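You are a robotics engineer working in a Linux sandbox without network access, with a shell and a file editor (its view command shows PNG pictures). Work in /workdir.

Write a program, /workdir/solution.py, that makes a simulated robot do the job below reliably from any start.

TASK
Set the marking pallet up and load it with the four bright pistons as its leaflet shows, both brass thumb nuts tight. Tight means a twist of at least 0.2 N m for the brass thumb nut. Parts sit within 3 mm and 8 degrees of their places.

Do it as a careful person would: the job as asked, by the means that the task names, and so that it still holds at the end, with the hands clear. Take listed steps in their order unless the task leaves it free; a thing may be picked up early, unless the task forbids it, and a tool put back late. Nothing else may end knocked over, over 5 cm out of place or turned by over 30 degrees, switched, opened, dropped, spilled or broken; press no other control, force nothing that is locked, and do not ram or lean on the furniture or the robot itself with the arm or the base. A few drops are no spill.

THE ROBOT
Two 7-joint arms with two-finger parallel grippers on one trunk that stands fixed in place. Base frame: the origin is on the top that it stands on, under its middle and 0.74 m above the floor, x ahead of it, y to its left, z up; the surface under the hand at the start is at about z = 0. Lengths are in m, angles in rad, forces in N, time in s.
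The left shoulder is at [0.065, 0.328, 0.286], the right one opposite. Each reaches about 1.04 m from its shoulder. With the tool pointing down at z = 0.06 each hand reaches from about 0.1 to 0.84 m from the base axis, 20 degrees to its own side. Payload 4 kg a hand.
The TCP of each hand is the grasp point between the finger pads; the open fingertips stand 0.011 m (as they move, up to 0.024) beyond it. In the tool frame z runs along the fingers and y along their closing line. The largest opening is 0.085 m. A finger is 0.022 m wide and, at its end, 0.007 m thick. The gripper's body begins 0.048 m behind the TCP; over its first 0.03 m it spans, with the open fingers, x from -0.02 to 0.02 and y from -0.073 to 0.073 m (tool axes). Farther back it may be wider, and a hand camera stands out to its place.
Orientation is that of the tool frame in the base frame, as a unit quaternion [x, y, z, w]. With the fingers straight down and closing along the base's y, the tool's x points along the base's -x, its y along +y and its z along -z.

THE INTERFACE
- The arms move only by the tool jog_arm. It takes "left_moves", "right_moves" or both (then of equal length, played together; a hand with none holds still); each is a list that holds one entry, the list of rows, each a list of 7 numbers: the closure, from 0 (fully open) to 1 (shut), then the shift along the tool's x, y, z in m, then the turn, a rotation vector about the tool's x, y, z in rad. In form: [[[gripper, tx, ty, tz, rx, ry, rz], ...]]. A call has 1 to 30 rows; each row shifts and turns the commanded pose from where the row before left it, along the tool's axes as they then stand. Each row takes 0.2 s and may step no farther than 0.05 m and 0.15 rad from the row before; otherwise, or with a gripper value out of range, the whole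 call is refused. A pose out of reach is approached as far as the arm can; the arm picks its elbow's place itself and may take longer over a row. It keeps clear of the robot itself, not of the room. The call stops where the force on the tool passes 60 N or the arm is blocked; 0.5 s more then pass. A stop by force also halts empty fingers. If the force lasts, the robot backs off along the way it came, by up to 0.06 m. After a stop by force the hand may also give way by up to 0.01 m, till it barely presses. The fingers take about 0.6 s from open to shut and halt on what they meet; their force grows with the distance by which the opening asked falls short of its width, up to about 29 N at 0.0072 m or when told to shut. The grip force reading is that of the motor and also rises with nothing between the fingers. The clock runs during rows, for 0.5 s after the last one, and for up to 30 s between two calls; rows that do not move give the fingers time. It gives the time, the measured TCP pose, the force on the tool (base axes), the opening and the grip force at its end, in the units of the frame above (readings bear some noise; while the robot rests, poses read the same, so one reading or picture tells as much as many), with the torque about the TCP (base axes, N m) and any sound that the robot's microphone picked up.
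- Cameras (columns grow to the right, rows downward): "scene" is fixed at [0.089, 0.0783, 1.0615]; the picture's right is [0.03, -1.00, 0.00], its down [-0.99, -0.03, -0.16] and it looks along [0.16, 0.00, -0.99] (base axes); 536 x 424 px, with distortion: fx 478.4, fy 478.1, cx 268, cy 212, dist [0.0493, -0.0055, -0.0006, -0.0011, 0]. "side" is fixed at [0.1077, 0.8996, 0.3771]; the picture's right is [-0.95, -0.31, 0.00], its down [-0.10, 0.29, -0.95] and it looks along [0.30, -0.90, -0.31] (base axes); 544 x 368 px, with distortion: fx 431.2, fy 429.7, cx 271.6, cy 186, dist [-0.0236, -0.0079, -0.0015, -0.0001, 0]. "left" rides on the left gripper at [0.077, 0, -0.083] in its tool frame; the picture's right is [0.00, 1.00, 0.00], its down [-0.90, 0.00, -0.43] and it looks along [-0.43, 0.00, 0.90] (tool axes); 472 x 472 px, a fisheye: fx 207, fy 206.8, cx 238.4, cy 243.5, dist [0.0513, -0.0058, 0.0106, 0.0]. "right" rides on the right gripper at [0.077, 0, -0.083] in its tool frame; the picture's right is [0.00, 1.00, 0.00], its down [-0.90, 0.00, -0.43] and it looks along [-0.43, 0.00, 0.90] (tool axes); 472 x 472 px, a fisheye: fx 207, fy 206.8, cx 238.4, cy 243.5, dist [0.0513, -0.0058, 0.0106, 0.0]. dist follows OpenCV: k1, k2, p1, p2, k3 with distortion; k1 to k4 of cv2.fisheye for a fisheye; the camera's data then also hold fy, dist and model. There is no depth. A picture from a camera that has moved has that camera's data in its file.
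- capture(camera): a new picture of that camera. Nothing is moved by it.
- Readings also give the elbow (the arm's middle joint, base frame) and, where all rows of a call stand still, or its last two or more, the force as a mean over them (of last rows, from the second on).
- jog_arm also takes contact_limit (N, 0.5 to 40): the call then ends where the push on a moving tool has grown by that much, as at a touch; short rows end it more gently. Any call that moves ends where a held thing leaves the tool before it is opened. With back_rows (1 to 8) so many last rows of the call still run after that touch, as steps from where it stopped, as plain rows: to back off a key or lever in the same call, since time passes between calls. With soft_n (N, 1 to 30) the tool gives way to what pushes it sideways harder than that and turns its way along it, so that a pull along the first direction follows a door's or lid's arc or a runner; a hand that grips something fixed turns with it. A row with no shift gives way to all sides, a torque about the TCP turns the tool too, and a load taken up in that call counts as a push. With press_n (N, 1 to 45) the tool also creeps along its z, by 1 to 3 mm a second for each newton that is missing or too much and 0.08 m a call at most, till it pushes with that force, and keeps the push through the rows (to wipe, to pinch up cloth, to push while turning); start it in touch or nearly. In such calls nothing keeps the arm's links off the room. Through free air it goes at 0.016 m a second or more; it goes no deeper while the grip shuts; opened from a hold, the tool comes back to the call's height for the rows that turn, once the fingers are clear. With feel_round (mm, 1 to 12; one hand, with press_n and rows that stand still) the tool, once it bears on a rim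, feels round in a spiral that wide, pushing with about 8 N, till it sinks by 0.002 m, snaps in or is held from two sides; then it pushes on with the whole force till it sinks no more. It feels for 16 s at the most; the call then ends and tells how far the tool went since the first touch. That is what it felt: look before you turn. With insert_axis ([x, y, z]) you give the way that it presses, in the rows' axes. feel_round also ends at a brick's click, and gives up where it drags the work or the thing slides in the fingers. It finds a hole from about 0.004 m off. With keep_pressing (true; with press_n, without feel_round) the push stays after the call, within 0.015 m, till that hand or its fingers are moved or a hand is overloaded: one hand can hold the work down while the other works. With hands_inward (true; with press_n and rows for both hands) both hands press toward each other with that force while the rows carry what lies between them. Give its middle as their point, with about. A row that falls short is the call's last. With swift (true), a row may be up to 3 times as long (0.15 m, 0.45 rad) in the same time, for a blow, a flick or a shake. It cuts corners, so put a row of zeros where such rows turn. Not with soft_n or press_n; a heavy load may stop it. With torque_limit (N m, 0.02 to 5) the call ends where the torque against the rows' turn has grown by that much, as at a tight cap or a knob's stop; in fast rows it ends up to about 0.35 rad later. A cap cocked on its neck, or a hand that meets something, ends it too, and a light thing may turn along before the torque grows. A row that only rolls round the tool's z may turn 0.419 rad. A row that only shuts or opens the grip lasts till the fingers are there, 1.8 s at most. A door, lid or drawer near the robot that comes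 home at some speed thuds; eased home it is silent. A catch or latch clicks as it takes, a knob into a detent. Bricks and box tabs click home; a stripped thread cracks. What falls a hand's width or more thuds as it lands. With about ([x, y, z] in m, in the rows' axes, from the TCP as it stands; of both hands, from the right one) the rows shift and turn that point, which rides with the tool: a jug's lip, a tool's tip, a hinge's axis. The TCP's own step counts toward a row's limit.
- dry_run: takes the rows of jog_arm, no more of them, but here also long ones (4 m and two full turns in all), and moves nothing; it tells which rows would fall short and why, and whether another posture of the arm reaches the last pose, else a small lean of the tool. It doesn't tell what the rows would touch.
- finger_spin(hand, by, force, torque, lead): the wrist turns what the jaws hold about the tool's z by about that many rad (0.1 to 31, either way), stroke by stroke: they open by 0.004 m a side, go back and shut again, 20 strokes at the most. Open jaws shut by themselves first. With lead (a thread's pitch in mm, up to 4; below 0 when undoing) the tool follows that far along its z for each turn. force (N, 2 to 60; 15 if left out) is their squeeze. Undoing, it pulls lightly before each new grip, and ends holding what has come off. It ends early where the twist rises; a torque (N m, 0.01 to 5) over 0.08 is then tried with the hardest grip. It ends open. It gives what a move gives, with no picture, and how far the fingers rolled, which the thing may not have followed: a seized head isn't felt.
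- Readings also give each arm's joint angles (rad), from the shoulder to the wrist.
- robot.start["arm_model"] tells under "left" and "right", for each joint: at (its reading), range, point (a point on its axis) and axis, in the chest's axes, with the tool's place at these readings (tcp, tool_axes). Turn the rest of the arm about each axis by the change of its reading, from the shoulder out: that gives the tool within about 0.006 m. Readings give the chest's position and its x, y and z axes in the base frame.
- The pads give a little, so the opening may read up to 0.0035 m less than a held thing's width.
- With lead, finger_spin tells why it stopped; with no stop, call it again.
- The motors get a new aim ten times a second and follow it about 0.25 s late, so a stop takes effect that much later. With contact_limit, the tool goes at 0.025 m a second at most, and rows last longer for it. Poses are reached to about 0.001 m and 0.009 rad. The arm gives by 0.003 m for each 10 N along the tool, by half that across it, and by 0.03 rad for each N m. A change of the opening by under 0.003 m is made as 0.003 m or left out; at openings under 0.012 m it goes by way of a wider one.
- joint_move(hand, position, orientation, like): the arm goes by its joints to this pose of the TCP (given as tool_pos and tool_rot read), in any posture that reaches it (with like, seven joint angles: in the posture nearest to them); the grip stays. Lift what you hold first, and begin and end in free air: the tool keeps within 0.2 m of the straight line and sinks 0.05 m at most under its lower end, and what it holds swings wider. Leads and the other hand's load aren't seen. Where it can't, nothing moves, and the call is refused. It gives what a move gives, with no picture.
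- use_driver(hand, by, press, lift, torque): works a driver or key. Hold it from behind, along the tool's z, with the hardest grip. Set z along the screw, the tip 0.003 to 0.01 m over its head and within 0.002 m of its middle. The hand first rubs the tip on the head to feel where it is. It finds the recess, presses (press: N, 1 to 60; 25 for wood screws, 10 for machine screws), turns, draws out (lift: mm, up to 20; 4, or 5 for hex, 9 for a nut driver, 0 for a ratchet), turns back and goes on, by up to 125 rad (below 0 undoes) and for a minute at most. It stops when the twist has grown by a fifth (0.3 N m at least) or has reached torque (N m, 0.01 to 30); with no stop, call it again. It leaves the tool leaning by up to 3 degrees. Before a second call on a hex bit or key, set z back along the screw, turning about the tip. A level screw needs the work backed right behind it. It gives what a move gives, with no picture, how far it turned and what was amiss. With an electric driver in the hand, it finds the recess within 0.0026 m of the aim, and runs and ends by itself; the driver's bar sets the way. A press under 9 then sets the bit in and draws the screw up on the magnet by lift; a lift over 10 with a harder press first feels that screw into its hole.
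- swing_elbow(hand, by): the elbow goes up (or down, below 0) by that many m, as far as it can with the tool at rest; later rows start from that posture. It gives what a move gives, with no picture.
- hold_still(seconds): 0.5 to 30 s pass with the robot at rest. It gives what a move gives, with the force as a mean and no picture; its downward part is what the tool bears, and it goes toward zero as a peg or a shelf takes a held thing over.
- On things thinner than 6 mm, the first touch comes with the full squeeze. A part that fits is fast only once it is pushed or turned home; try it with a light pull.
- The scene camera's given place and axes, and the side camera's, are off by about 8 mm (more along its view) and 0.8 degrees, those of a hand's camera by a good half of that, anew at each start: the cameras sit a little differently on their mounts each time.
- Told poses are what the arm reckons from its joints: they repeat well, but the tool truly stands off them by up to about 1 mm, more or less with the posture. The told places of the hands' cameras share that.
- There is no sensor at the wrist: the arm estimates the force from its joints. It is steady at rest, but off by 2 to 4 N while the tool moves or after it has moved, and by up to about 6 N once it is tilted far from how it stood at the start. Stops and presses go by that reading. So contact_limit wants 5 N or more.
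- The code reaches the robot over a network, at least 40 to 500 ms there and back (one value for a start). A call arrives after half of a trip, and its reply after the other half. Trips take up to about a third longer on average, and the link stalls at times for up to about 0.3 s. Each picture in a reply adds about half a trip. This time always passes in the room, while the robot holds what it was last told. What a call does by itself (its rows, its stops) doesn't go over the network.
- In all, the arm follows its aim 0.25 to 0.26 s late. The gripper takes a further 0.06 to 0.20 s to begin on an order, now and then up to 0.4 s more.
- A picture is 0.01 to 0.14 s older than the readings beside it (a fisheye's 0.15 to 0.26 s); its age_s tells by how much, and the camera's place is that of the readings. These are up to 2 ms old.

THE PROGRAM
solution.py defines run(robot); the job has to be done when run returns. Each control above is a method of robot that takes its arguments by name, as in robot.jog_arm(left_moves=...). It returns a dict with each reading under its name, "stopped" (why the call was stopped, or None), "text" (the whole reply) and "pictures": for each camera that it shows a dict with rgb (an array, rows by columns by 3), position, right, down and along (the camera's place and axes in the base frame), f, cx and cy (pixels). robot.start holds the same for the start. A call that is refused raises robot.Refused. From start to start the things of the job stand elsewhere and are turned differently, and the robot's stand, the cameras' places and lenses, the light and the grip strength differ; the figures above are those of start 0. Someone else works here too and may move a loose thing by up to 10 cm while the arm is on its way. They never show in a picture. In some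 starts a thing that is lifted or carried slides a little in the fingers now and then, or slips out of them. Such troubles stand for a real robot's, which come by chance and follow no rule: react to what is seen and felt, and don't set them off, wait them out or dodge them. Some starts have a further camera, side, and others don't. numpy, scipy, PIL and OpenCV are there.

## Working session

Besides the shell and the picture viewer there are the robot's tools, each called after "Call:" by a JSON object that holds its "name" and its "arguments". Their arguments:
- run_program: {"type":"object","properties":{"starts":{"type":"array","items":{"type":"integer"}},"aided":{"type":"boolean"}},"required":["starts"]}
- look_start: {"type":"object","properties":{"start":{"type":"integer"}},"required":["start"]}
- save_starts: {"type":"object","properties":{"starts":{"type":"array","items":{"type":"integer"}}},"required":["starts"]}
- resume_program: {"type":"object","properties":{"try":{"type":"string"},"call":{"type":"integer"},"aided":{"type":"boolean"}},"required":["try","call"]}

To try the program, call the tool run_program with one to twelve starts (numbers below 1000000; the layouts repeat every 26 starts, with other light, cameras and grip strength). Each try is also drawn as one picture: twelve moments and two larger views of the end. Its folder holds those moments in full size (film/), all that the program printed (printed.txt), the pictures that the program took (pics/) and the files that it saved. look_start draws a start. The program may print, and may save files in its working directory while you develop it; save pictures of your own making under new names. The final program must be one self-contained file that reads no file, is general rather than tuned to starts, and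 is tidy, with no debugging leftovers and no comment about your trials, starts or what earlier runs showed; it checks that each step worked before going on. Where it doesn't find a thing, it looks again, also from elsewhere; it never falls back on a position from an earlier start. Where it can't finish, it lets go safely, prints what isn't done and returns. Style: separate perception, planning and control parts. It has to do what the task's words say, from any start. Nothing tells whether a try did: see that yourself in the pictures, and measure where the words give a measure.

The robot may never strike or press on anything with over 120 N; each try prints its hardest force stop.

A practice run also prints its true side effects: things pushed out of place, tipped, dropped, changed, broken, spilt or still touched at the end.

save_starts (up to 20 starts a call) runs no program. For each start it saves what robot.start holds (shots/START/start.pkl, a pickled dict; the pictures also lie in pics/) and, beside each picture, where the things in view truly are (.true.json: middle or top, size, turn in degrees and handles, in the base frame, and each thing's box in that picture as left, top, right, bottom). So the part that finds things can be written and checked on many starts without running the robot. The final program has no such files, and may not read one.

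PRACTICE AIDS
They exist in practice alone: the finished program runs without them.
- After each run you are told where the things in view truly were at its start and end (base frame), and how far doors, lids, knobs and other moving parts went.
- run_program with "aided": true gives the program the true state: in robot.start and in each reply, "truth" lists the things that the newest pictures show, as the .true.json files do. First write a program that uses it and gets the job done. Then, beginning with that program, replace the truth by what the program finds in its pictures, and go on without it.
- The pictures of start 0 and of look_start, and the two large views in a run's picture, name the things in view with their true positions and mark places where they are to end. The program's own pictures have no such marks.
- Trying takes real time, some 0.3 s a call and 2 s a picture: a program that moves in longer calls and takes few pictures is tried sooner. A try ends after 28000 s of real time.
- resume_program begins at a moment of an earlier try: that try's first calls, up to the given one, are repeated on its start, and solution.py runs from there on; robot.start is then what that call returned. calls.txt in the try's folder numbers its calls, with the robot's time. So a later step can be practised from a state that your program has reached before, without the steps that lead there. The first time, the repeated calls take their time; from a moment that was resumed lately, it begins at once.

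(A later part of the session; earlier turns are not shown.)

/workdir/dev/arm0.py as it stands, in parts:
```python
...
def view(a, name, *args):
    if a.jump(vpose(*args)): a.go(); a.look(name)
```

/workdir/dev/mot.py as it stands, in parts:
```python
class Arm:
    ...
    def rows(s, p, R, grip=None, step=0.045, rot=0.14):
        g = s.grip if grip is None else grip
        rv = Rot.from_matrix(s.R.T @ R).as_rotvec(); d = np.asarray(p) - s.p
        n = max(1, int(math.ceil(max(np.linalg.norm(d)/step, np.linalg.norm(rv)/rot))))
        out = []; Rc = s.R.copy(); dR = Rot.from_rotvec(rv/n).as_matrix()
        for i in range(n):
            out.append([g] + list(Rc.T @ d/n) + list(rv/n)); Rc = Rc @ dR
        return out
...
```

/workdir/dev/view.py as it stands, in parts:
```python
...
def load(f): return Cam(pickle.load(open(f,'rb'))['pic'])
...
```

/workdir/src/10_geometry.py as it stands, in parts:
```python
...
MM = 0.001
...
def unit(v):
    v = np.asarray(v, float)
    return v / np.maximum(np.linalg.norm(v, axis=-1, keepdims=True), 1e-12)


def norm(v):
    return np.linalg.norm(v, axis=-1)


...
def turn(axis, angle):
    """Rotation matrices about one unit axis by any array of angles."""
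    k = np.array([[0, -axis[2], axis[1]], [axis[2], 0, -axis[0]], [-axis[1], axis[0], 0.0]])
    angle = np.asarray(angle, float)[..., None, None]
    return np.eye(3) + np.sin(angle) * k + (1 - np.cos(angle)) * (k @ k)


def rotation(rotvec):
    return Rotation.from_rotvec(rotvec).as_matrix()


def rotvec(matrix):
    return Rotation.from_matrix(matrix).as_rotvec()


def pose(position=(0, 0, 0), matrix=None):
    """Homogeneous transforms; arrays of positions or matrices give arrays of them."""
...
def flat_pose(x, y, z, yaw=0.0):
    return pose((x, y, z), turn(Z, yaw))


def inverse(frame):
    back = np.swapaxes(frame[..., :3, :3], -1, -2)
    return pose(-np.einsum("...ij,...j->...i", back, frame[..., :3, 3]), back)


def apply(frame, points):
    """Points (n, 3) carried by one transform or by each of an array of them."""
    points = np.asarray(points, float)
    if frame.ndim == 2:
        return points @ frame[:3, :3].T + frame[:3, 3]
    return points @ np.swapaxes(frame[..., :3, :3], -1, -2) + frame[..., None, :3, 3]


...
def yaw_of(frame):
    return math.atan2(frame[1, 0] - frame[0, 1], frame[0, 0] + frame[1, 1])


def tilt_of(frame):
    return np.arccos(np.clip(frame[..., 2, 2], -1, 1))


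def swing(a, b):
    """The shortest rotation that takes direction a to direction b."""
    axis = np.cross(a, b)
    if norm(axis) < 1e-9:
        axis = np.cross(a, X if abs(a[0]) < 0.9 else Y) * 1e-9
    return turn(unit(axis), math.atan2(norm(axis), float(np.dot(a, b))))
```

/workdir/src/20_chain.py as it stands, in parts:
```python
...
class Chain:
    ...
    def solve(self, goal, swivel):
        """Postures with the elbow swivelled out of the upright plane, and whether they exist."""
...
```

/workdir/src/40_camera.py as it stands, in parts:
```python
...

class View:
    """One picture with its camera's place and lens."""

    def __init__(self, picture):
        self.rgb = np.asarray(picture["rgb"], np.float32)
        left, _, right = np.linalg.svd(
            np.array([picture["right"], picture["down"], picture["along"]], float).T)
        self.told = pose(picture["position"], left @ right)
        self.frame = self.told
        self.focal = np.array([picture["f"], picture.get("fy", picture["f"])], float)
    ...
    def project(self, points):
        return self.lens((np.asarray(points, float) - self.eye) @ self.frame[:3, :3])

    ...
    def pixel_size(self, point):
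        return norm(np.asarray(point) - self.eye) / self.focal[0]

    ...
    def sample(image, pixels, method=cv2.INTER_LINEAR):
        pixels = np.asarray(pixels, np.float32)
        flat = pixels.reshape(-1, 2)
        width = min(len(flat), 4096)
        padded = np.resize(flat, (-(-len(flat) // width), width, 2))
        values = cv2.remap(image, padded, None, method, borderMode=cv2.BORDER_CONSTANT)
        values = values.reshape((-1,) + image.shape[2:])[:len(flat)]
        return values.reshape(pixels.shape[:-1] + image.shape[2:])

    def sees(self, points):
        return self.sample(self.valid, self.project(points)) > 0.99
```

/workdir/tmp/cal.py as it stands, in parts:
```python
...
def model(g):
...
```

View /workdir/tmp/a.png

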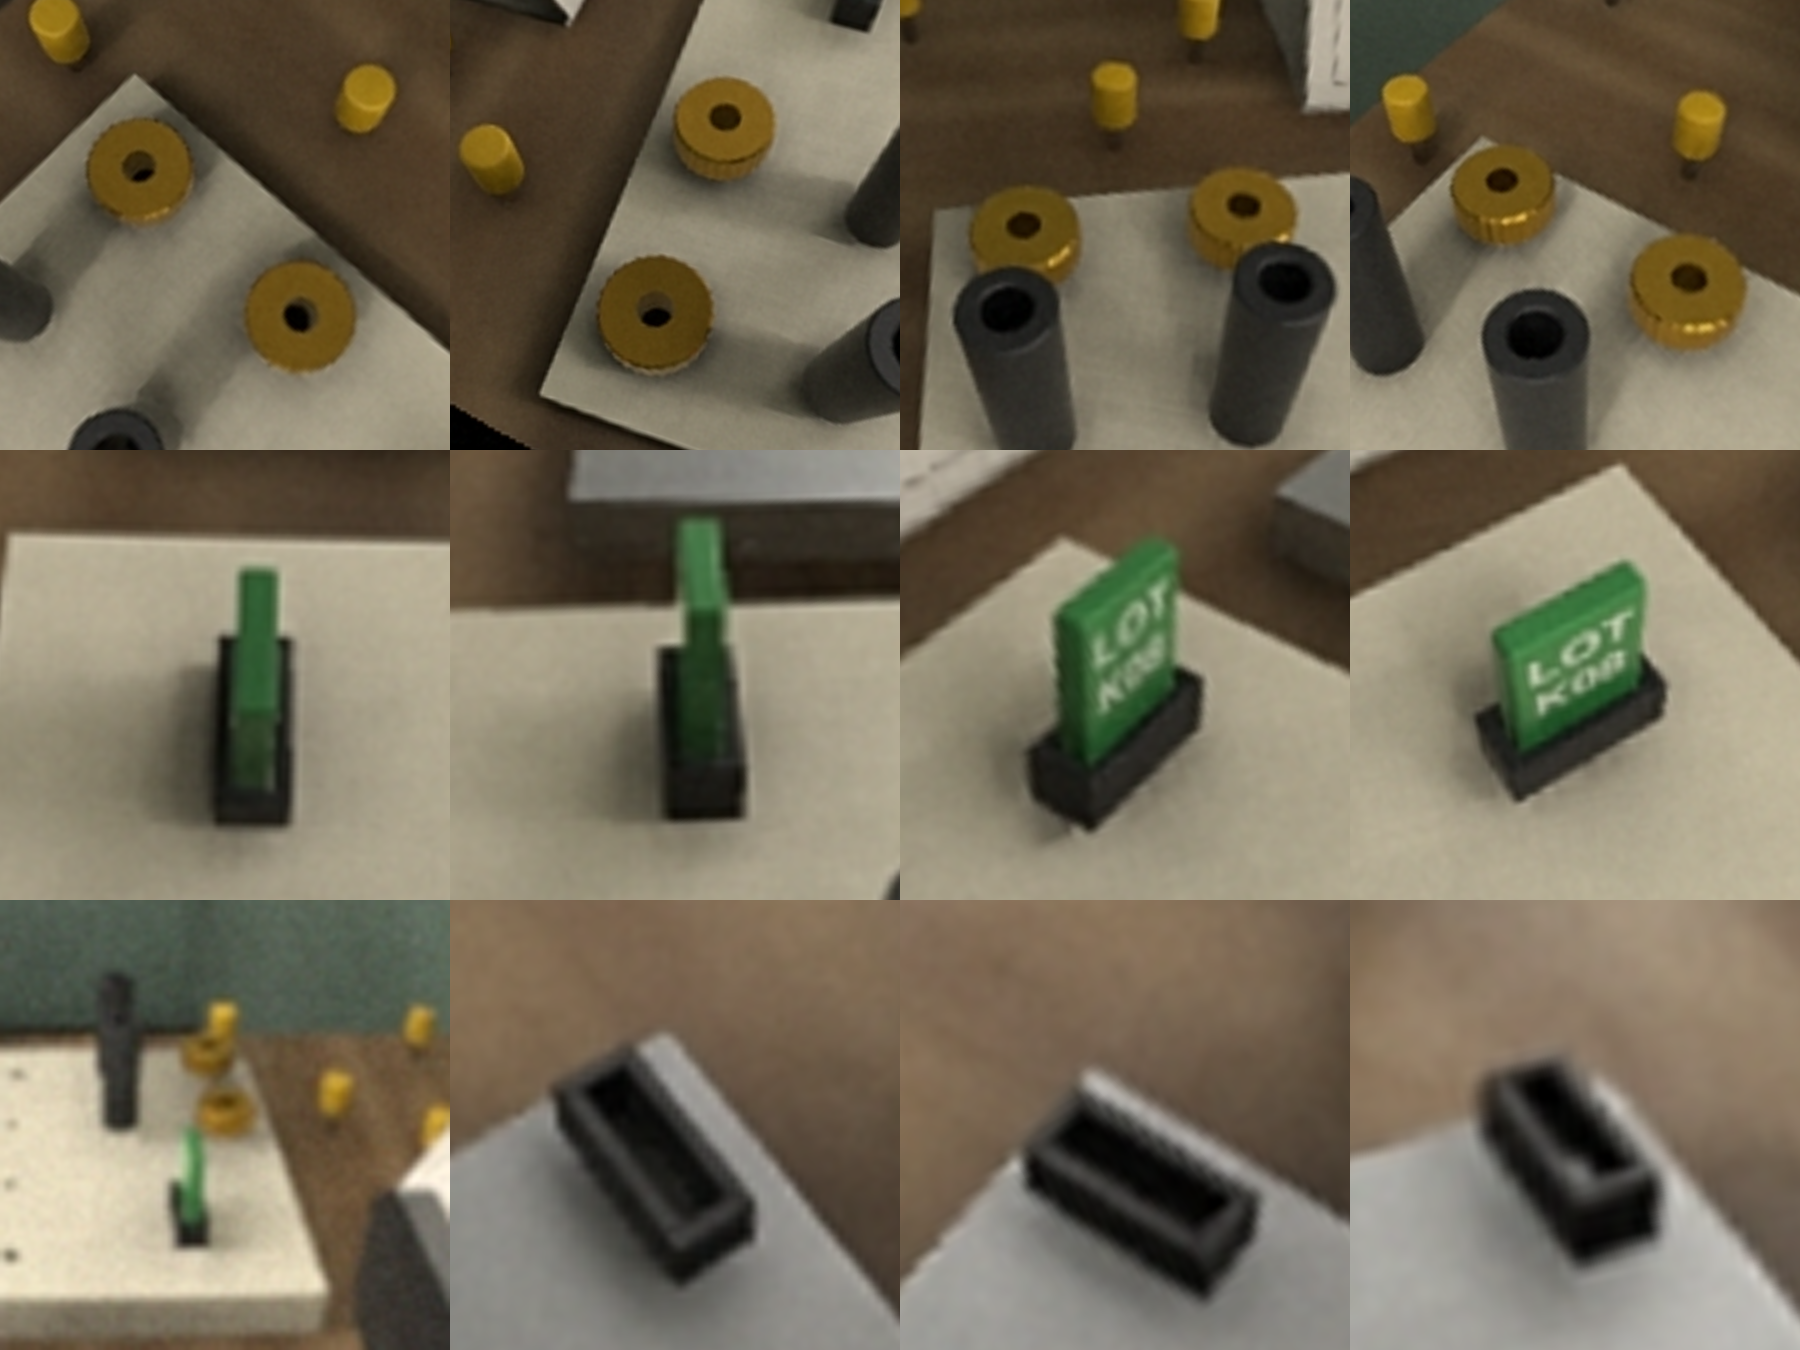

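```bash
cd /workdir; cat > src/15_solid.py <<'E'
@dataclass
class Solid:
    """A body made of blocks and rods, each with its own axes; a rod lies along its own z."""

    centre: np.ndarray = field(default_factory=lambda: np.zeros((0, 3)))
    axes: np.ndarray = field(default_factory=lambda: np.zeros((0, 3, 3)))
    half: np.ndarray = field(default_factory=lambda: np.zeros((0, 3)))
    round: np.ndarray = field(default_factory=lambda: np.zeros(0, bool))

    def __len__(self):
        return len(self.half)

    def __add__(self, other):
        return Solid(*(np.concatenate(p) for p in zip(vars(self).values(), vars(other).values())))

    def __getitem__(self, which):
        return Solid(*(values[which] for values in vars(self).values()))

    def moved(self, frame):
        return Solid(apply(frame, self.centre), frame[:3, :3] @ self.axes, self.half, self.round)

    def grown(self, margin):
        return Solid(self.centre, self.axes, self.half + margin, self.round)

    def near(self, point, radius):
        return self[self.distances(np.asarray(point, float)) < radius]

    def _local(self, points):
        """The three coordinates of the points in each piece's own axes."""
        return [points @ self.axes[:, :, i].T - np.sum(self.centre * self.axes[:, :, i], axis=1)
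                for i in range(3)]

    def distances(self, points):
        """Signed distance of each point from each piece."""
        x, y, z = (np.abs(c) for c in self._local(points))
        x = np.where(self.round, np.sqrt(x * x + y * y), x) - self.half[:, 0]
        y = np.where(self.round, -1.0, y - self.half[:, 1])
        z = z - self.half[:, 2]
        outside = np.sqrt(np.maximum(x, 0) ** 2 + np.maximum(y, 0) ** 2 + np.maximum(z, 0) ** 2)
        return outside + np.minimum(np.maximum(np.maximum(x, y), z), 0)

    def distance(self, points):
        return self.distances(points).min(axis=-1, initial=1.0)

    def entry(self, eye, points):
        """Where the ray from the eye through each point first enters: 1 is at the point."""
        start = self._local(np.asarray(eye, float))
        way = [np.where(np.abs(c - s) < 1e-12, 1e-12, c - s)
               for c, s in zip(self._local(points), start)]
        first, last = 0.0, np.inf
        for s, w, half in zip(start, way, self.half.T):
            a, b = (-half - s) / w, (half - s) / w
            first, last = np.maximum(first, np.minimum(a, b)), np.minimum(last, np.maximum(a, b))
        square = way[0] ** 2 + way[1] ** 2
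        middle = -(start[0] * way[0] + start[1] * way[1]) / square
        spread = middle ** 2 - (start[0] ** 2 + start[1] ** 2 - self.half[:, 0] ** 2) / square
        root = np.where(self.round, np.where(spread < 0, -1, np.sqrt(np.abs(spread))), np.inf)
        first, last = np.maximum(first, middle - root), np.minimum(last, middle + root)
        return np.where(first < last, first, np.inf).min(axis=-1, initial=np.inf)

    def hull(self):
        """Points round both ends of each piece."""
        angle = np.arange(16) * np.pi / 8
        ring = np.stack([np.cos(angle), np.sin(angle)], axis=-1)
        ring = np.where(self.round[:, None, None], ring, ring / np.abs(ring).max(axis=1)[:, None])
        ends = [np.concatenate([ring, np.full((len(self), 16, 1), end)], axis=-1) for end in (-1, 1)]
        local = np.concatenate(ends, axis=1) * self.half[:, None]
        return local @ np.swapaxes(self.axes, 1, 2) + self.centre[:, None]

    def creases(self, spacing):
        """Points along all sharp edges, and the edges' directions there."""
        points, tangents = [np.zeros((0, 3))], [np.zeros((0, 3))]
        for centre, axes, half, is_round in zip(*vars(self).values()):
            if is_round:
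                edges = [circle(half[0], end * half[2] * Z, Z, spacing) for end in (-1, 1)]
            else:
                edges = [line(np.roll([-1, a, b], i) * half, np.roll([1, a, b], i) * half, spacing)
                         for i in range(3) for a in (-1, 1) for b in (-1, 1)]
            points += [p @ axes.T + centre for p, _ in edges]
            tangents += [t @ axes.T for _, t in edges]
        return np.concatenate(points), np.concatenate(tangents)

    def flanks(self, eye, spacing):
        """Points and directions along the lines where the eye's rays graze the rods."""
        edges = [(np.zeros((0, 3)), np.zeros((0, 3)))]
        for centre, axes, half, _ in zip(*vars(self[self.round]).values()):
            x, y, _ = (eye - centre) @ axes
            if math.hypot(x, y) > 1.05 * half[0]:
                for side in (-1, 1):
                    angle = math.atan2(y, x) + side * math.acos(half[0] / math.hypot(x, y))
                    foot = centre + half[0] * axes @ [math.cos(angle), math.sin(angle), 0]
                    edges.append(line(foot - half[2] * axes[:, 2], foot + half[2] * axes[:, 2], spacing))
        return tuple(np.concatenate(values) for values in zip(*edges))


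def circle(radius, centre, normal, spacing):
    angle = np.linspace(0, 2 * np.pi, max(12, int(2 * np.pi * radius / spacing)), endpoint=False)
    outward = turn(Z, angle)[:, :, 0] @ swing(Z, normal).T
    return centre + radius * outward, np.cross(normal, outward)


def line(a, b, spacing):
    count = max(1, int(norm(b - a) / spacing))
    share = (np.arange(count)[:, None] + 0.5) / count
    return a + share * (b - a), np.tile(unit(b - a), (count, 1))


def piece(centre, half, is_round=False, axes=None):
    axes = np.eye(3) if axes is None else axes
    return Solid(np.array([centre], float), axes[None], np.array([half], float), np.array([is_round]))


def block(x, y, z):
    """A block from its extents along the three axes, in mm."""
    low, high = np.array([x, y, z], float).T * MM
    return piece((low + high) / 2, (high - low) / 2)


def rod(diameter, z, x=0.0, y=0.0):
    """An upright rod from its diameter and its extent in height, in mm."""
    return piece(np.array([x, y, sum(z) / 2]) * MM,
                 np.array([diameter, diameter, z[1] - z[0]]) * MM / 2, True)


def bar(a, b, radius):
    """A rod from one point to another, in m."""
    a, b = np.asarray(a, float), np.asarray(b, float)
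    return piece((a + b) / 2, (radius, radius, norm(b - a) / 2), True, swing(Z, unit(b - a)))


def joined(solids):
    return sum(solids, Solid())
E
cat > src/25_hand.py <<'E'
FULL_OPENING = 0.0853
PAD_WIDTH, PAD_LENGTH = 0.022, 0.0375
HAND_CAMERA = np.array([0.077, 0.0, -0.083])


def fingertip(opening):
    """How far the fingertips stand beyond the TCP; they move on an arc as they shut."""
    return math.sqrt(0.0575 ** 2 - (0.037 - (FULL_OPENING - opening) / 2) ** 2) - 0.033


def hand_solid(opening):
    """The fingers, their links and the palm, in the tool's axes."""
    inner, tip = opening / 2 / MM, fingertip(opening) / MM
    shut = 0.8 * (1 - opening / FULL_OPENING)
    crank = (30.6 + 31.7 * math.cos(shut - 0.12), -83.5 + 31.7 * math.sin(shut - 0.12))
    heel, knuckle = (inner + 7.5, tip - 44.5), (inner + 25.5, tip - 51)
    links = [((13.2, -77.5), heel, 19.5), (heel, knuckle, 14), ((inner + 9, tip - 32), knuckle, 8),
             (knuckle, crank, 14), ((30.6, -83.5), crank, 14)]
    finger = (block((-11, 11), (inner, inner + 7), (tip - 37.5, tip))
              + block((-8.5, 8.5), (inner + 7, inner + 14), (tip - 45, tip - 5)))
    for a, b, half_width in links:
        a, b = np.array([0, *a]) * MM, np.array([0, *b]) * MM
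        finger += piece((a + b) / 2, (half_width * MM, 6 * MM, norm(b - a) / 2 + 5 * MM),
                        axes=turn(X, math.atan2(a[1] - b[1], b[2] - a[2])))
    palm = block((-30, 30), (-42, 42), (-100, -64)) + rod(78, (-150, -88))
    return finger + finger.moved(flat_pose(0, 0, 0, np.pi)) + palm
E
cat > src/45_fit.py <<'E'
@dataclass
class Edges:
    """Edges of a model as found in one picture."""

    points: np.ndarray
    slopes: np.ndarray
    offsets: np.ndarray
    found: np.ndarray
    telling: np.ndarray

    def jacobian(self, anchor):
        """Pixels that each edge moves per shift along and turn about the anchor's axes."""
        lever = np.cross(self.points - anchor[:3, 3], self.slopes)
        return np.hstack([self.slopes @ anchor[:3, :3], lever @ anchor[:3, :3]])

    def hits(self):
        return self.found * np.exp(-0.5 * (self.offsets / 0.7) ** 2)


def visible_edges(view, model, frame, blockers):
    """The model's edge points in sight, their normals, and which colour layer falls across each."""
    eye = apply(inverse(frame), view.eye)
    points, tangents = (np.concatenate(p) for p in zip(model.creases, model.solid.flanks(eye, model.spacing)))
    normals = unit(np.cross(tangents, points - eye))
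    probe = 1.5 * normals * (norm(points - eye) / view.focal[0])[:, None]
    behind, ahead = (np.isfinite(model.painted.entry(eye, points + s * probe)) for s in (-1, 1))
    normals[ahead] *= -1
    layers = np.where(behind != ahead, LAYERS.index(model.colour), -1)
    for mark in model.marks:
        facing = unit(eye - mark.points) @ mark.normal > 0.3
        outward = np.cross(mark.tangents, mark.normal)[facing] * mark.sign
        across = unit(np.cross(mark.tangents, mark.points - eye))[facing]
        across *= np.sign(np.sum(across * outward, axis=1))[:, None]
        points, normals = np.vstack([points, mark.points[facing]]), np.vstack([normals, across])
        layers = np.append(layers, np.full(len(across), LAYERS.index(mark.layer)))
    free = model.solid.grown(-0.02 * MM).entry(eye, points) > 1
    points, normals, layers = apply(frame, points[free]), normals[free] @ frame[:3, :3].T, layers[free]
    size = view.pixel_size(points)[:, None]
    free = view.sees(points)
    for side in (-1.5, 1.5):
        free &= blockers.entry(view.eye, points + side * size * normals) > 1
    return points[free], normals[free], layers[free]


def find_edges(view, model, frame, blockers, reach):
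    """Searches across each of the model's edges, as far as reach pixels, for the real one."""
    points, normals, layers = visible_edges(view, model, frame, blockers)
    if not len(points):
        return Edges(points, normals, *np.zeros((2, 0)), np.zeros(0, bool))
    pixels = view.project(points)
    along = unit(view.project(points + 1e-5 * np.cross(normals, unit(points - view.eye))) - pixels)
    across = along[:, ::-1] * [1, -1]
    scale = np.sum((view.project(points + 1e-5 * normals) - pixels) * across, axis=1) / 1e-5
    across *= np.sign(scale)[:, None]
    steps = np.arange(-math.ceil(reach * 3) - 4, math.ceil(reach * 3) + 5) / 3
    track = pixels[:, None] + steps[:, None] * across[:, None]
    colour = sum(view.sample(view.rgb, track + s * along[:, None], cv2.INTER_CUBIC) for s in (-0.7, 0.7))
    contrast = norm(colour[:, 5:-1] - colour[:, 1:-5]) / 2
    gate = np.full(contrast.shape, 1.0)
    for index in set(layers[layers >= 0]):
        level = view.sample(view.layer(LAYERS[index]), track[layers == index])
        gate[layers == index] = np.clip((level[:, :-6] - level[:, 6:]) / 0.25, 0, 1)
    steps = steps[3:-3]
    left, peak, right = contrast[:, :-2], contrast[:, 1:-1], contrast[:, 2:]
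    strength = np.where((peak >= left) & (peak > right), peak * gate[:, 1:-1], 0)
    best = np.argmax(np.sqrt(strength) * np.exp(-0.5 * (steps[1:-1] / reach) ** 2), axis=1)
    left, peak, right, strength = (v[np.arange(len(best)), best] for v in (left, peak, right, strength))
    offsets = steps[best + 1] + np.clip((left - right) / (left - 2 * peak + right - 1e-6), -1, 1) / 6
    found = np.clip((strength - 5) / 12, 0, 1)
    return Edges(points, normals * np.abs(scale)[:, None], offsets, found, layers >= 0)


def robust_step(jacobian, offsets, weights, spread, pull, scale):
    """The step that best explains the offsets, against a prior that pulls it back to -pull."""
    step = np.zeros(len(spread))
    for width in (2 * scale, scale, scale, scale):
        share = weights / (1 + ((offsets - jacobian @ step) / width) ** 2) ** 2 / EDGE_NOISE ** 2
        information = (jacobian.T * share) @ jacobian + np.diag(spread ** -2.0)
        step = np.linalg.solve(information, jacobian.T @ (share * offsets) - pull / spread ** 2)
    return step


def twist(step):
    return pose(step[:3], rotation(step[3:]))


@dataclass
class Fit:
    """A pose found from edges, the share of the edges that agree, and how many were in sight."""

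    frame: np.ndarray
    support: float
    count: int


def fit_edges(model, frame, sights, spread, reaches=(3, 2, 1.5, 1.5), axes=None):
    """Moves a model till its edges lie on those of some pictures, given with what blocks them.

    spread is the prior's standard deviation (mm and degrees) along and about the given axes.
    """
    spread = np.concatenate([np.array(spread[:3]) * MM, np.radians(spread[3:])]) + 1e-7
    anchor = pose(apply(frame, model.middle), np.eye(3) if axes is None else axes)
    total = np.zeros(6)
    for reach in reaches:
        edges = [find_edges(view, model, frame, blockers, reach) for view, blockers in sights]
        weights = np.concatenate([e.found * np.where(e.telling, 1, 0.35) for e in edges])
        step = robust_step(np.vstack([e.jacobian(anchor) for e in edges]),
                           np.concatenate([e.offsets for e in edges]), weights, spread, total, reach / 2)
        frame = anchor @ twist(step) @ inverse(anchor) @ frame
        for e in edges:
            e.offsets -= e.jacobian(anchor) @ step
        anchor[:3, 3] = apply(frame, model.middle)
        total += step
    hits = np.concatenate([e.hits()[e.telling] for e in edges])
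    return Fit(frame, hits.sum() / (len(hits) + 2), len(hits))
E
python - <<'E'
s=open('/workdir/src/40_camera.py').read()
s=s.replace('''class View:
''','''LAYERS = ("red", "blue", "yellow", "green", "grey", "shade", "slate", "dark", "wood", "paper")
EDGE_NOISE = 0.5


def ramp(value, low, high):
    return np.clip((value - low) / (high - low), 0, 1)


class View:
''',1)
s+='''
    def layer(self, name):
        """How much each pixel looks like a colour; shade and slate only count as differences."""
        if not self.layers:
            red, green, blue = np.moveaxis(np.log(cv2.GaussianBlur(self.rgb, (0, 0), 0.6) + 4), -1, 0)
            warm, gold, light = red - green, green - blue, np.maximum(np.maximum(red, green), blue)
            grey = ramp(np.abs(warm + gold), 0.34, 0.16) * ramp(np.abs(warm), 0.22, 0.1)
            wood = ramp(warm, 0.06, 0.11) * ramp(warm, 0.4, 0.3) * ramp(gold, 0.08, 0.14) * ramp(gold, 0.5, 0.4)
            lit = (wood > 0.9) & (self.valid > 0)
            light -= np.percentile(light[lit], 75) if lit.any() else light.mean()
            self.layers = {
                "red": ramp(warm, 0.35, 0.75) * ramp(gold - warm, 0.1, -0.1),
                "blue": ramp(-warm - gold, 0.3, 0.7) * ramp(gold, -0.05, -0.2),
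                "yellow": ramp(gold, 0.45, 0.85) * ramp(gold - warm, 0.1, 0.3) * ramp(warm, -0.2, -0.05),
                "green": ramp(np.minimum(-warm, gold), 0.12, 0.32),
                "grey": grey * ramp(light, -0.75, -0.45),
                "shade": -1.2 * light,
                "slate": 0.6 * grey - light,
                "dark": grey * ramp(light, -0.2, -0.5),
                "wood": wood * ramp(light, -0.75, -0.5),
                "paper": ramp(warm, 0.13, 0.08) * ramp(np.abs(gold), 0.3, 0.22) * ramp(light, -0.1, 0.15),
            }
        return self.layers[name].astype(np.float32, copy=False)
'''
s=s.replace("        width = min(len(flat), 4096)\n","        width = min(len(flat), 4096)\n        if not width:\n            return np.zeros(pixels.shape[:-1] + image.shape[2:], image.dtype)\n")
open('/workdir/src/40_camera.py','w').write(s)
E
cat > src/30_parts.py <<'E'
# ======================================================================================
# Models of the parts (sizes in mm; each part's origin is the middle of the face it seats on)
# ======================================================================================


class Mark:
    """A circle on a face; the named colour layer is higher inside it (sign 1) or outside (-1)."""

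    def __init__(self, diameter, centre, layer="shade", sign=1, normal=Z, spacing=2.0):
        self.layer, self.sign, self.normal = layer, sign, np.asarray(normal, float)
        self.points, self.tangents = circle(
            diameter * MM / 2, np.array(centre) * MM, self.normal, spacing * MM)


class Model:
    """A thing as the cameras see it: coloured and bare pieces, and marks on them."""

    def __init__(self, colour, painted, bare=None, marks=(), spacing=2.0):
        self.colour, self.painted, self.marks = colour, painted, list(marks)
        self.solid = painted + (bare or Solid())
        self.spacing = spacing * MM
        self.creases = self.solid.creases(self.spacing)
        self.hull = self.solid.hull().reshape(-1, 3)
        self.middle = self.solid.centre[0]
        self.radius = norm(self.hull - self.middle).max()
E
cat > dev/lib.py <<'E'
import glob,pickle,sys,json,time
for f in sorted(glob.glob('/workdir/src/*.py')): exec(compile(open(f).read(),f,'exec'))
np.set_printoptions(precision=3,suppress=True,linewidth=200)
def rec(f):
    d=pickle.load(open(f,'rb')); v=View(d['pic']); v.tool=d['T']; v.op=d['op']; v.hand=hand_solid(d['op']).moved(d['T']); v.r=d['r']; return v
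def crop(v,c,half,n=450,gamma=1):
    uv=v.project(c); h=half/v.pixel_size(c); s=n/(2*h)
    M=np.array([[s,0,n/2-s*uv[0]],[0,s,n/2-s*uv[1]]])
    im=cv2.warpAffine(v.rgb,M,(n,n),flags=cv2.INTER_CUBIC)
    return (255*np.clip(im/255,0,1)**gamma).astype(np.uint8)[...,::-1].copy(),M
def overlay(v,model,F,blockers,half=None,n=450,gamma=.7,c=None):
    im,M=crop(v,apply(F,model.middle) if c is None else c,half or model.radius*1.15,n,gamma)
    e=find_edges(v,model,F,blockers,1.5)
    for p,h,t in zip(v.project(e.points)@M[:,:2].T+M[:,2],e.hits(),e.telling):
        cv2.circle(im,(int(p[0]*8),int(p[1]*8)),12 if t else 8,((0,255,0) if t else (255,255,0)) if h>.5 else (255,0,255),-1,cv2.LINE_AA,3)
    return im
def grid(ims,cols):
    ims=list(ims)
    while len(ims)%cols: ims.append(np.zeros_like(ims[0]))
    return np.vstack([np.hstack(ims[i:i+cols]) for i in range(0,len(ims),cols)])
def show(F): return '(%.1f %.1f %.1f) yaw %.1f tilt %.1f'%(*(F[:3,3]*1000),np.degrees(yaw_of(F)),np.degrees(tilt_of(F)))
def dims(make,x0,obs,free=None,rounds=4,spread=(3,3,3,3,3,10),prior=2.0):
    """obs: list of [frame, sights, spread?]; refine the sizes x and all frames"""
    x=np.array(x0,float); free=list(range(len(x))) if free is None else free
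    for it in range(rounds):
        m=make(x); rows=[];res=[];W=[]; sp=[np.full(len(free),prior)]
        for k,o in enumerate(obs):
            s=o[2] if len(o)>2 else spread
            o[0]=fit_edges(m,o[0],o[1],s,(2,1.5) if it else (4,3,2,1.5)).frame
            sp.append(np.r_[np.array(s[:3])*MM,np.radians(s[3:])]+1e-7)
            for v,b in o[1]:
                e=find_edges(v,m,o[0],b,2 if it<2 else 1.5)
                if not len(e.points): continue
                J=np.zeros((len(e.points),len(free)+6*len(obs))); J[:,len(free)+6*k:len(free)+6*k+6]=e.jacobian(pose(apply(o[0],m.middle)))
                from scipy.spatial import cKDTree
                eye=apply(inverse(o[0]),v.eye)
                allp=lambda m:np.vstack([m.creases[0],m.solid.flanks(eye,m.spacing)[0]]+[k.points for k in m.marks])
                P0=allp(m); idx=cKDTree(P0).query(apply(inverse(o[0]),e.points))[1]
                for j,i in enumerate(free):
                    for h in (1e-4,-1e-4):
                        y=x.copy(); y[i]+=h; P1=allp(make(y))
                        if len(P1)==len(P0): J[:,j]=(((P1-P0)[idx]@o[0][:3,:3].T)*e.slopes).sum(1)/h; break
                rows.append(J);res.append(e.offsets);W.append(e.found)
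        sp=np.concatenate(sp); J=np.vstack(rows); r=np.concatenate(res); W=np.concatenate(W)
        st=robust_step(J,r,W,sp,0*sp,.8 if it<2 else .5); x[free]+=st[:len(free)]
        for k,o in enumerate(obs):
            A=pose(apply(o[0],m.middle)); o[0]=A@twist(st[len(free)+6*k:len(free)+6*k+6])@inverse(A)@o[0]
    sd=np.sqrt(np.diag(np.linalg.inv((J.T*W/.25)@J+np.diag(sp**-2.))))[:len(free)]
    print('dims',np.round(x,2),'\n  sd',np.round(sd,2),'res',np.median(np.abs(r-J@st)[W>.5]).round(3)); return x
E
cat > tmp/v2.py <<'E'
exec(open('dev/lib.py').read())
ims=[]
for f in ['runs/006_start0/fing_0.pkl','runs/007_start10/red_hover.pkl','runs/007_start10/pin_held.pkl']:
    v=rec(f); m=Model('shade',hand_solid(v.op)); ims.append(overlay(v,m,v.tool,Solid(),.085,640,.5,apply(v.tool,[0,0,-.02])))
cv2.imwrite('tmp/a.png',grid(ims,3))
E
python tmp/v2.py
```

```text
(no output)
```

View /workdir/tmp/a.png

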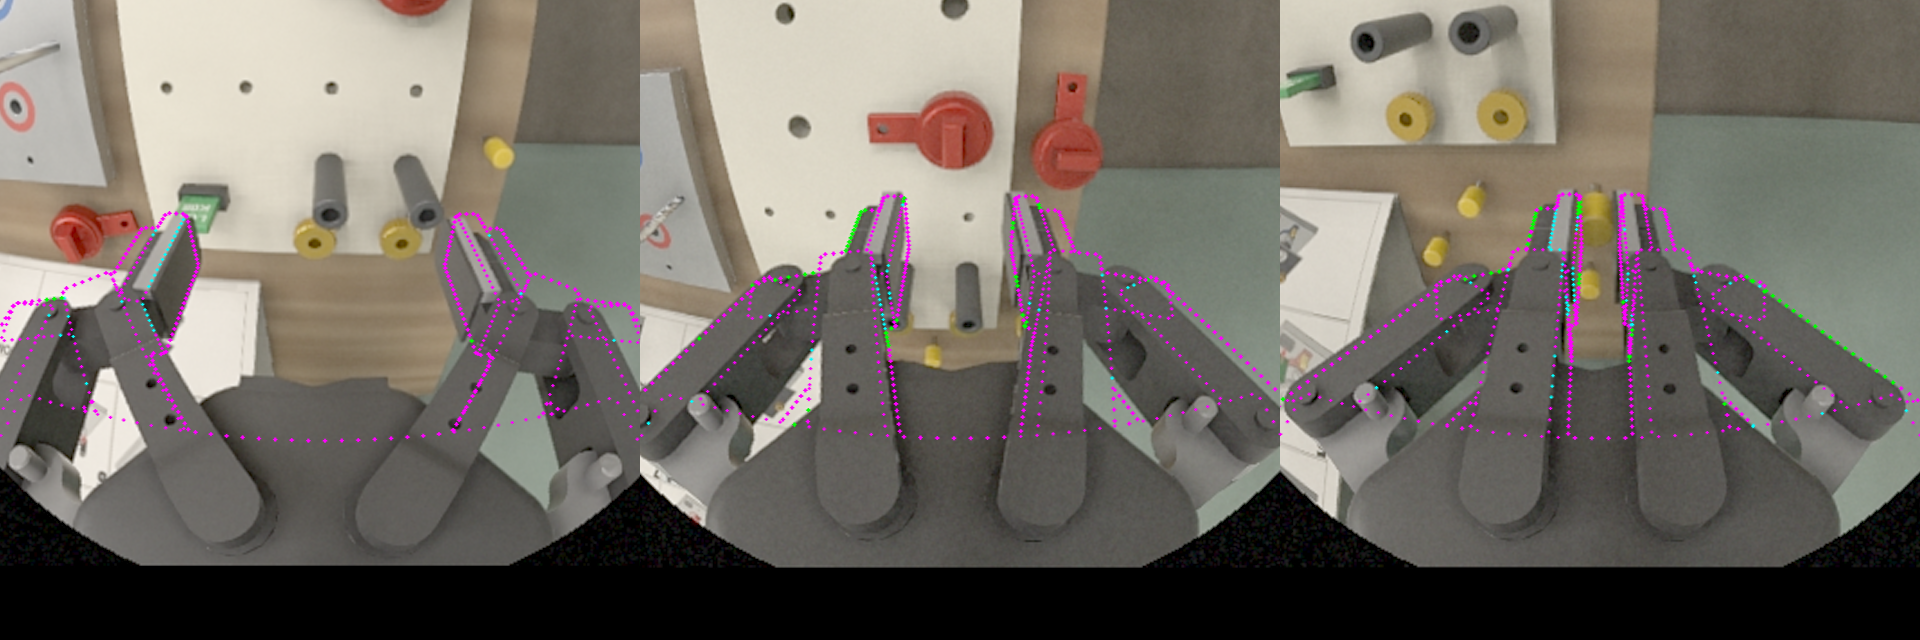

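```bash
cd /workdir; python - <<'E'
s=open('src/25_hand.py').read()
s=s.replace("palm = block((-30, 30), (-42, 42), (-100, -64)) + rod(78, (-150, -88))","palm = (block((-20, 20), (-24, 24), (-80, -50)) + block((-30, 30), (-40, 40), (-100, -68))\n            + rod(78, (-150, -84)))")
open('src/25_hand.py','w').write(s)
E
cat >> src/30_parts.py <<'E'


PALLET_TOP = 0.016
SEATS = [(x, y) for x in (-40, 40) for y in (-40, 40)]
STUDS = (-88, 88)
SOCKET = (86, -86)


def pallet_model():
    marks = []
    for x, y in SEATS:
        colour, hole = ("blue", 14.4) if x * y > 0 else ("red", 11.4)
        marks += [Mark(37.6, (x, y, 0.4), colour, spacing=3), Mark(24.1, (x, y, 0.4), colour, -1, spacing=3),
                  Mark(hole, (x, y, 0), spacing=3), Mark(6.4, (x, y * 82 / 40, 0))]
    x, y = SOCKET
    fittings = block((x - 15, x + 15), (y - 6, y + 6), (0, 10)) + joined(rod(8, (0, 74), x) for x in STUDS)
    return Model("grey", block((-106, 106), (-100, 100), (-16, 0)), fittings, marks, spacing=5)


PALLET = pallet_model()
E
cat > src/47_calibrate.py <<'E'
def calibrate(sights, pallet):
    """Finds how a hand's camera truly sits on its mount, and the pallet's pose with it."""
    spread = np.array([0.03, 0.03, 0.7 * MM, 0.002, 0.002, 0.1] + [0.005] * 3 + [0.015] * 3)
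    mount, total = np.eye(4), np.zeros(12)
    for reach in (14, 10, 7, 4, 3, 2, 1.5, 1.5):
        edges = [find_edges(view, PALLET, pallet, blockers, reach) for view, blockers in sights]
        rows = [np.hstack([e.jacobian(pallet), -e.jacobian(view.frame)])
                for e, (view, _) in zip(edges, sights)]
        step = robust_step(np.vstack(rows), np.concatenate([e.offsets for e in edges]),
                           np.concatenate([e.found * e.telling for e in edges]), spread, total, reach / 2)
        pallet, mount, total = pallet @ twist(step[:6]), mount @ twist(step[6:]), total + step
        for view, _ in sights:
            view.frame = view.told @ mount
    hits = np.concatenate([e.hits()[e.telling] for e in edges])
    return mount, Fit(pallet, hits.sum() / (len(hits) + 2), len(hits))
E
cat > tmp/v2.py <<'E'
exec(open('dev/lib.py').read())
t=time.time()
V=[rec(f'runs/007_start10/palL_{k}.pkl') for k in range(4)]
mount,f=calibrate([(v,v.hand) for v in V],flat_pose(.379+.006,.355-.004,.016,np.radians(-95)))
print(mount[:3,3]*1000,rotvec(mount[:3,:3]),show(f.frame),f.support,f.count,time.time()-t)
pickle.dump((mount,f.frame),open('tmp/cal10L.pkl','wb'))
for v in V: g=fit_edges(PALLET,f.frame,[(v,v.hand)],(2,2,2,.1,.1,1)); print(show(g.frame),g.support)
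W=[rec(f'runs/006_start0/palR_{k}.pkl') for k in range(7)]
mount2,f2=calibrate([(v,v.hand) for v in W],flat_pose(.34,.066,.016,np.radians(-91)))
print(mount2[:3,3]*1000,rotvec(mount2[:3,:3]),show(f2.frame),f2.support,f2.count)
pickle.dump((mount2,f2.frame),open('tmp/cal0R.pkl','wb'))
def make(p):
    x,y,hx,hy,h,sx,sd,sh,ix,iy=p
    m=Model('shade',block((x-hx,x+hx),(y-hy,y+hy),(0,h)),joined(rod(sd,(0,sh),s*sx) for s in(-1,1)),spacing=1.5); return m
obs=[[fit_edges(PALLET,F,[(v,v.hand)],(2,2,2,.5,.5,1)).frame,[(v,v.hand)],(0,)*6] for F,VV in((f.frame,V),(f2.frame,W)) for v in VV]
p=dims(make,[86,-86,15,6,10,88,8,74,0,0],obs,list(range(8)),5)
ims=[overlay(v,PALLET,f.frame,v.hand) for v in V]
for o in obs[:1]+obs[5:8]: ims.append(overlay(o[1][0][0],make(p),o[0],Solid(),.03))
for o in obs[:1]+obs[5:8]: ims.append(overlay(o[1][0][0],make(p),o[0],Solid(),.04,c=apply(o[0],[.088,0,.045])))
cv2.imwrite('tmp/a.png',grid(ims,4))
E
python tmp/v2.py
```

```text
[  0.639   4.015 -11.216] [ 0.002  0.01  -0.007] (379.4 354.9 18.6) yaw -92.5 tilt 0.1 0.9527615512445433 2126 0.2984302043914795
(379.3 354.9 18.4) yaw -92.6 tilt 0.1 0.9691452853795125
(379.3 355.0 18.7) yaw -92.5 tilt 0.1 0.9636623146056856
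(379.4 354.9 18.6) yaw -92.5 tilt 0.1 0.9734399898721263
(379.5 354.9 18.7) yaw -92.6 tilt 0.1 0.9120709401138106
[ 2.464 -2.788 -6.75 ] [ 0.012  0.017 -0.017] (340.0 65.5 17.0) yaw -90.6 tilt 0.0 0.9417270913468817 3697
dims [ 86.05 -84.03  15.38   6.32  11.94  87.99   7.79  70.56   0.     0.  ] 
  sd [0.03 0.03 0.03 0.02 0.07 0.02 0.02 0.06] res 0.259
```

View /workdir/tmp/a.png

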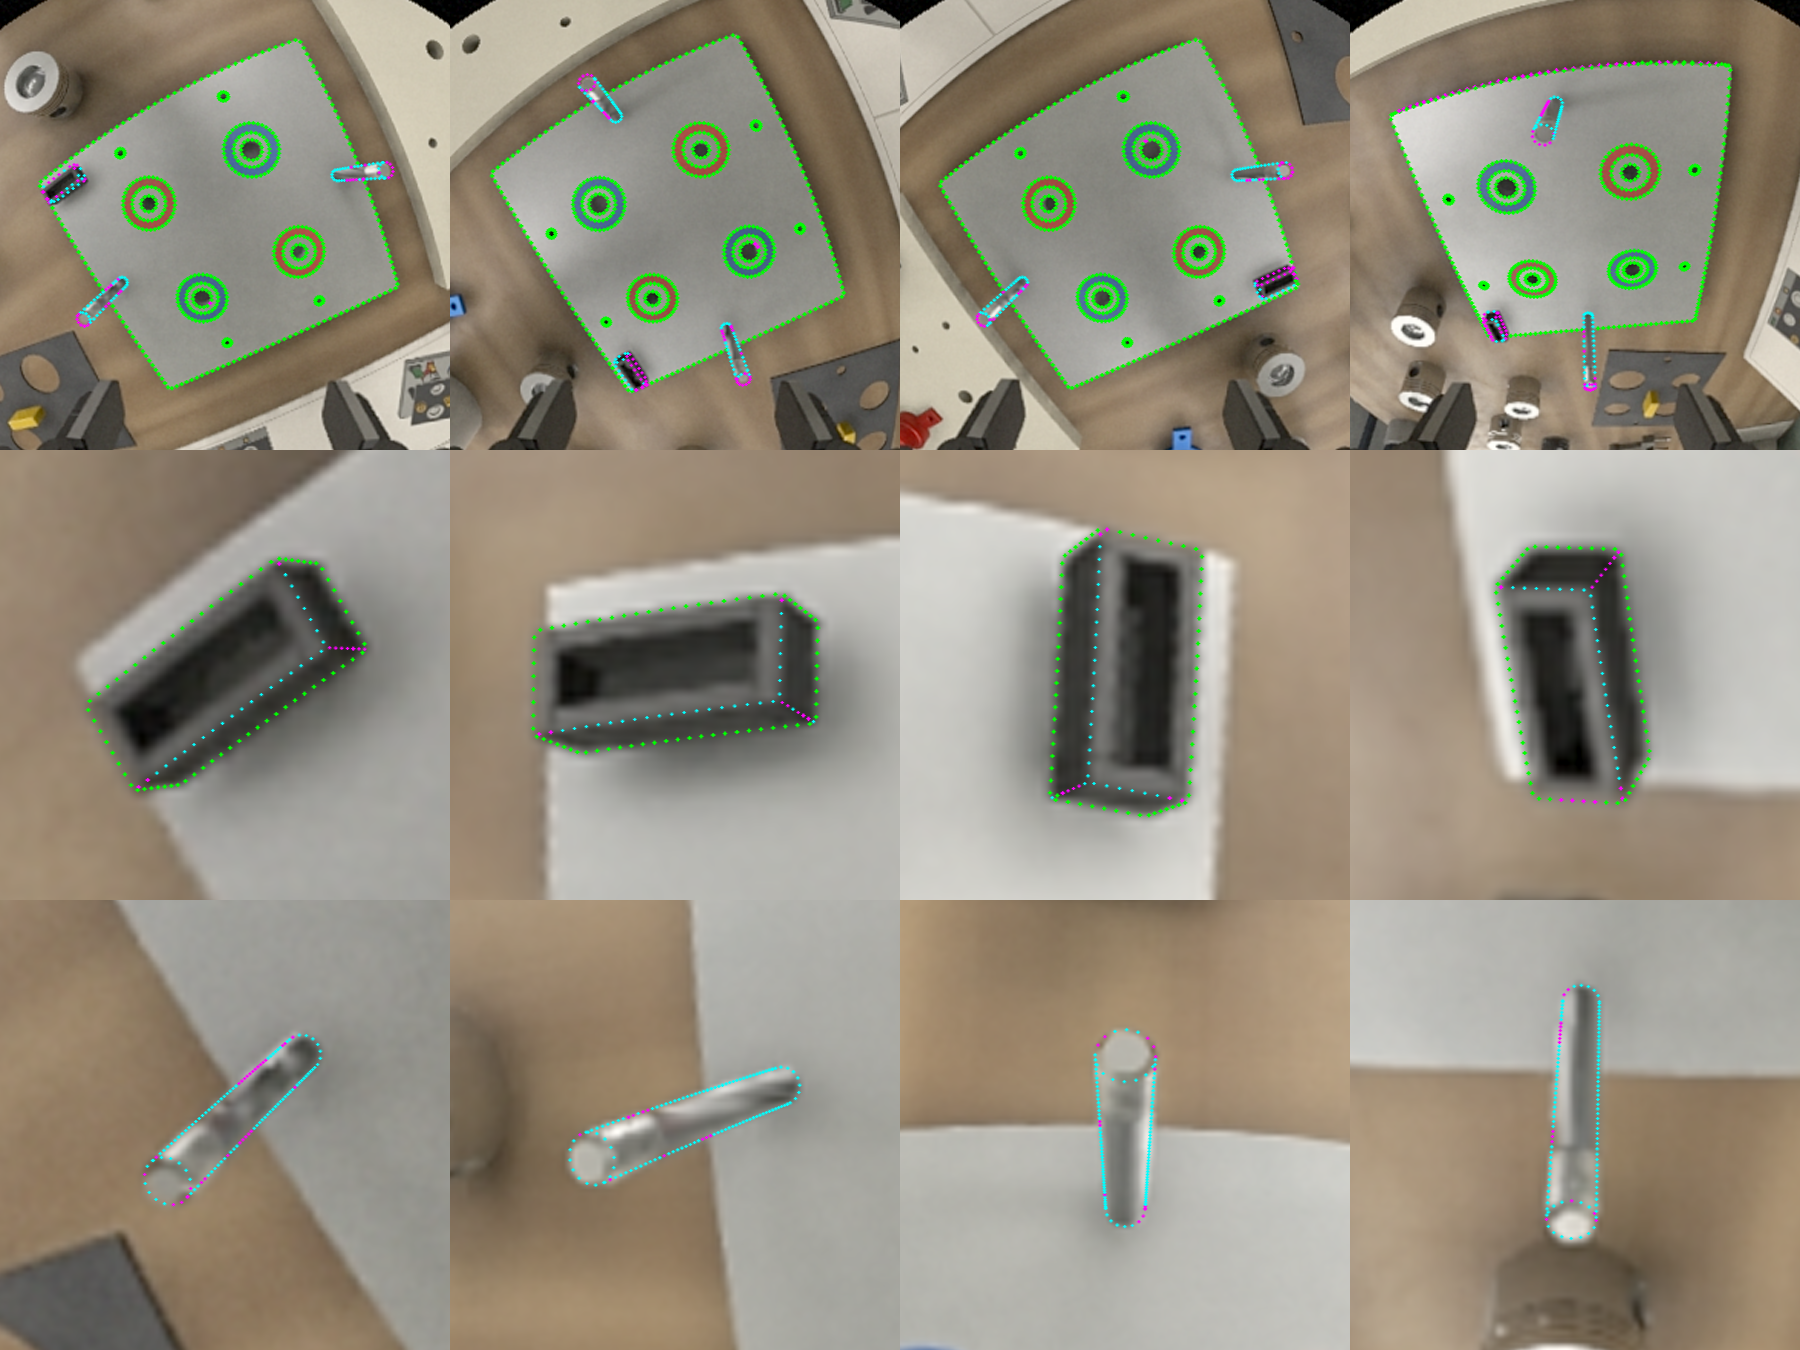

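```bash
cd /workdir; sed -i 's/SOCKET = (86, -86)/SOCKET = (86, -84)/; s/block((x - 15, x + 15), (y - 6, y + 6), (0, 10))/block((x - 15.3, x + 15.3), (y - 6.3, y + 6.3), (0, 12))/; s/rod(8, (0, 74), x)/rod(8, (0, 71.5), x)/; s/PALLET_TOP = 0.016/PALLET_TOP = 0.018/; s/(-100, 100), (-16, 0))/(-100, 100), (-18, 0))/' src/30_parts.py
cat > tmp/v2.py <<'E'
exec(open('dev/lib.py').read())
V=[rec(f'runs/007_start10/palL_{k}.pkl') for k in range(4)]
mount,f=calibrate([(v,v.hand) for v in V],flat_pose(.379+.006,.355-.004,.018,np.radians(-95)))
print(mount[:3,3]*1000,rotvec(mount[:3,:3]),show(f.frame),f.support,f.count)
pickle.dump((mount,f.frame),open('tmp/cal10L.pkl','wb'))
W=[rec(f'runs/006_start0/palR_{k}.pkl') for k in range(7)]
mount2,f2=calibrate([(v,v.hand) for v in W],flat_pose(.34,.066,.018,np.radians(-91)))
print(mount2[:3,3]*1000,rotvec(mount2[:3,:3]),show(f2.frame),f2.support,f2.count)
pickle.dump((mount2,f2.frame),open('tmp/cal0R.pkl','wb'))
for v in W: g=fit_edges(PALLET,f2.frame,[(v,v.hand)],(2,2,2,.1,.1,1)); print(show(g.frame),g.support,v.eye)
ims=[]
for cal in (0,1):
  for f,mo in [('runs/006_start0/palR_0.pkl',mount2),('runs/007_start10/palL_0.pkl',mount),('runs/007_start10/red_hover.pkl',mount)]:
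    v=rec(f); m=Model('shade',hand_solid(v.op))
    if cal: v.frame=v.told@mo
    ims.append(overlay(v,m,v.tool,Solid(),.065,600,.5,apply(v.tool,[0,0,-.01])))
cv2.imwrite('tmp/a.png',grid(ims,3))
for f in ['runs/006_start0/palR_0.pkl','runs/007_start10/palL_0.pkl']:
    v=rec(f); print(v.focal,v.centre,v.dist,(inverse(v.tool)@v.told)[:3,3])
E
python tmp/v2.py
```

```text
[  0.662   4.051 -11.246] [ 0.002  0.01  -0.007] (379.4 354.9 18.6) yaw -92.5 tilt 0.1 0.9548832371398203 2119
[ 2.459 -2.77  -6.783] [ 0.012  0.017 -0.017] (340.0 65.5 17.1) yaw -90.6 tilt 0.0 0.9402389399825646 3686
(339.9 65.4 17.0) yaw -90.6 tilt 0.1 0.9650491436628253 [0.308 0.069 0.279]
(339.8 65.3 17.1) yaw -90.6 tilt 0.1 0.9623509454271173 [0.314 0.068 0.22 ]
(340.1 65.7 16.9) yaw -90.6 tilt 0.0 0.9663057069766385 [0.338 0.041 0.219]
(340.0 65.4 17.1) yaw -90.6 tilt 0.1 0.9685727774296241 [0.343 0.091 0.219]
(340.1 65.6 17.3) yaw -90.6 tilt 0.1 0.9663727433468646 [0.365 0.063 0.22 ]
(339.9 65.5 17.0) yaw -90.6 tilt 0.1 0.915332438459499 [ 0.338 -0.053  0.207]
(340.2 65.9 16.9) yaw -90.6 tilt 0.2 0.9343474489173395 [0.205 0.068 0.196]
[207.  206.8] [238.4 243.5] [ 0.051 -0.006  0.011  0.     0.   ] [ 0.077  0.    -0.083]
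[207.  206.8] [238.4 243.5] [ 0.051 -0.006  0.011  0.     0.   ] [ 0.076  0.    -0.083]
```

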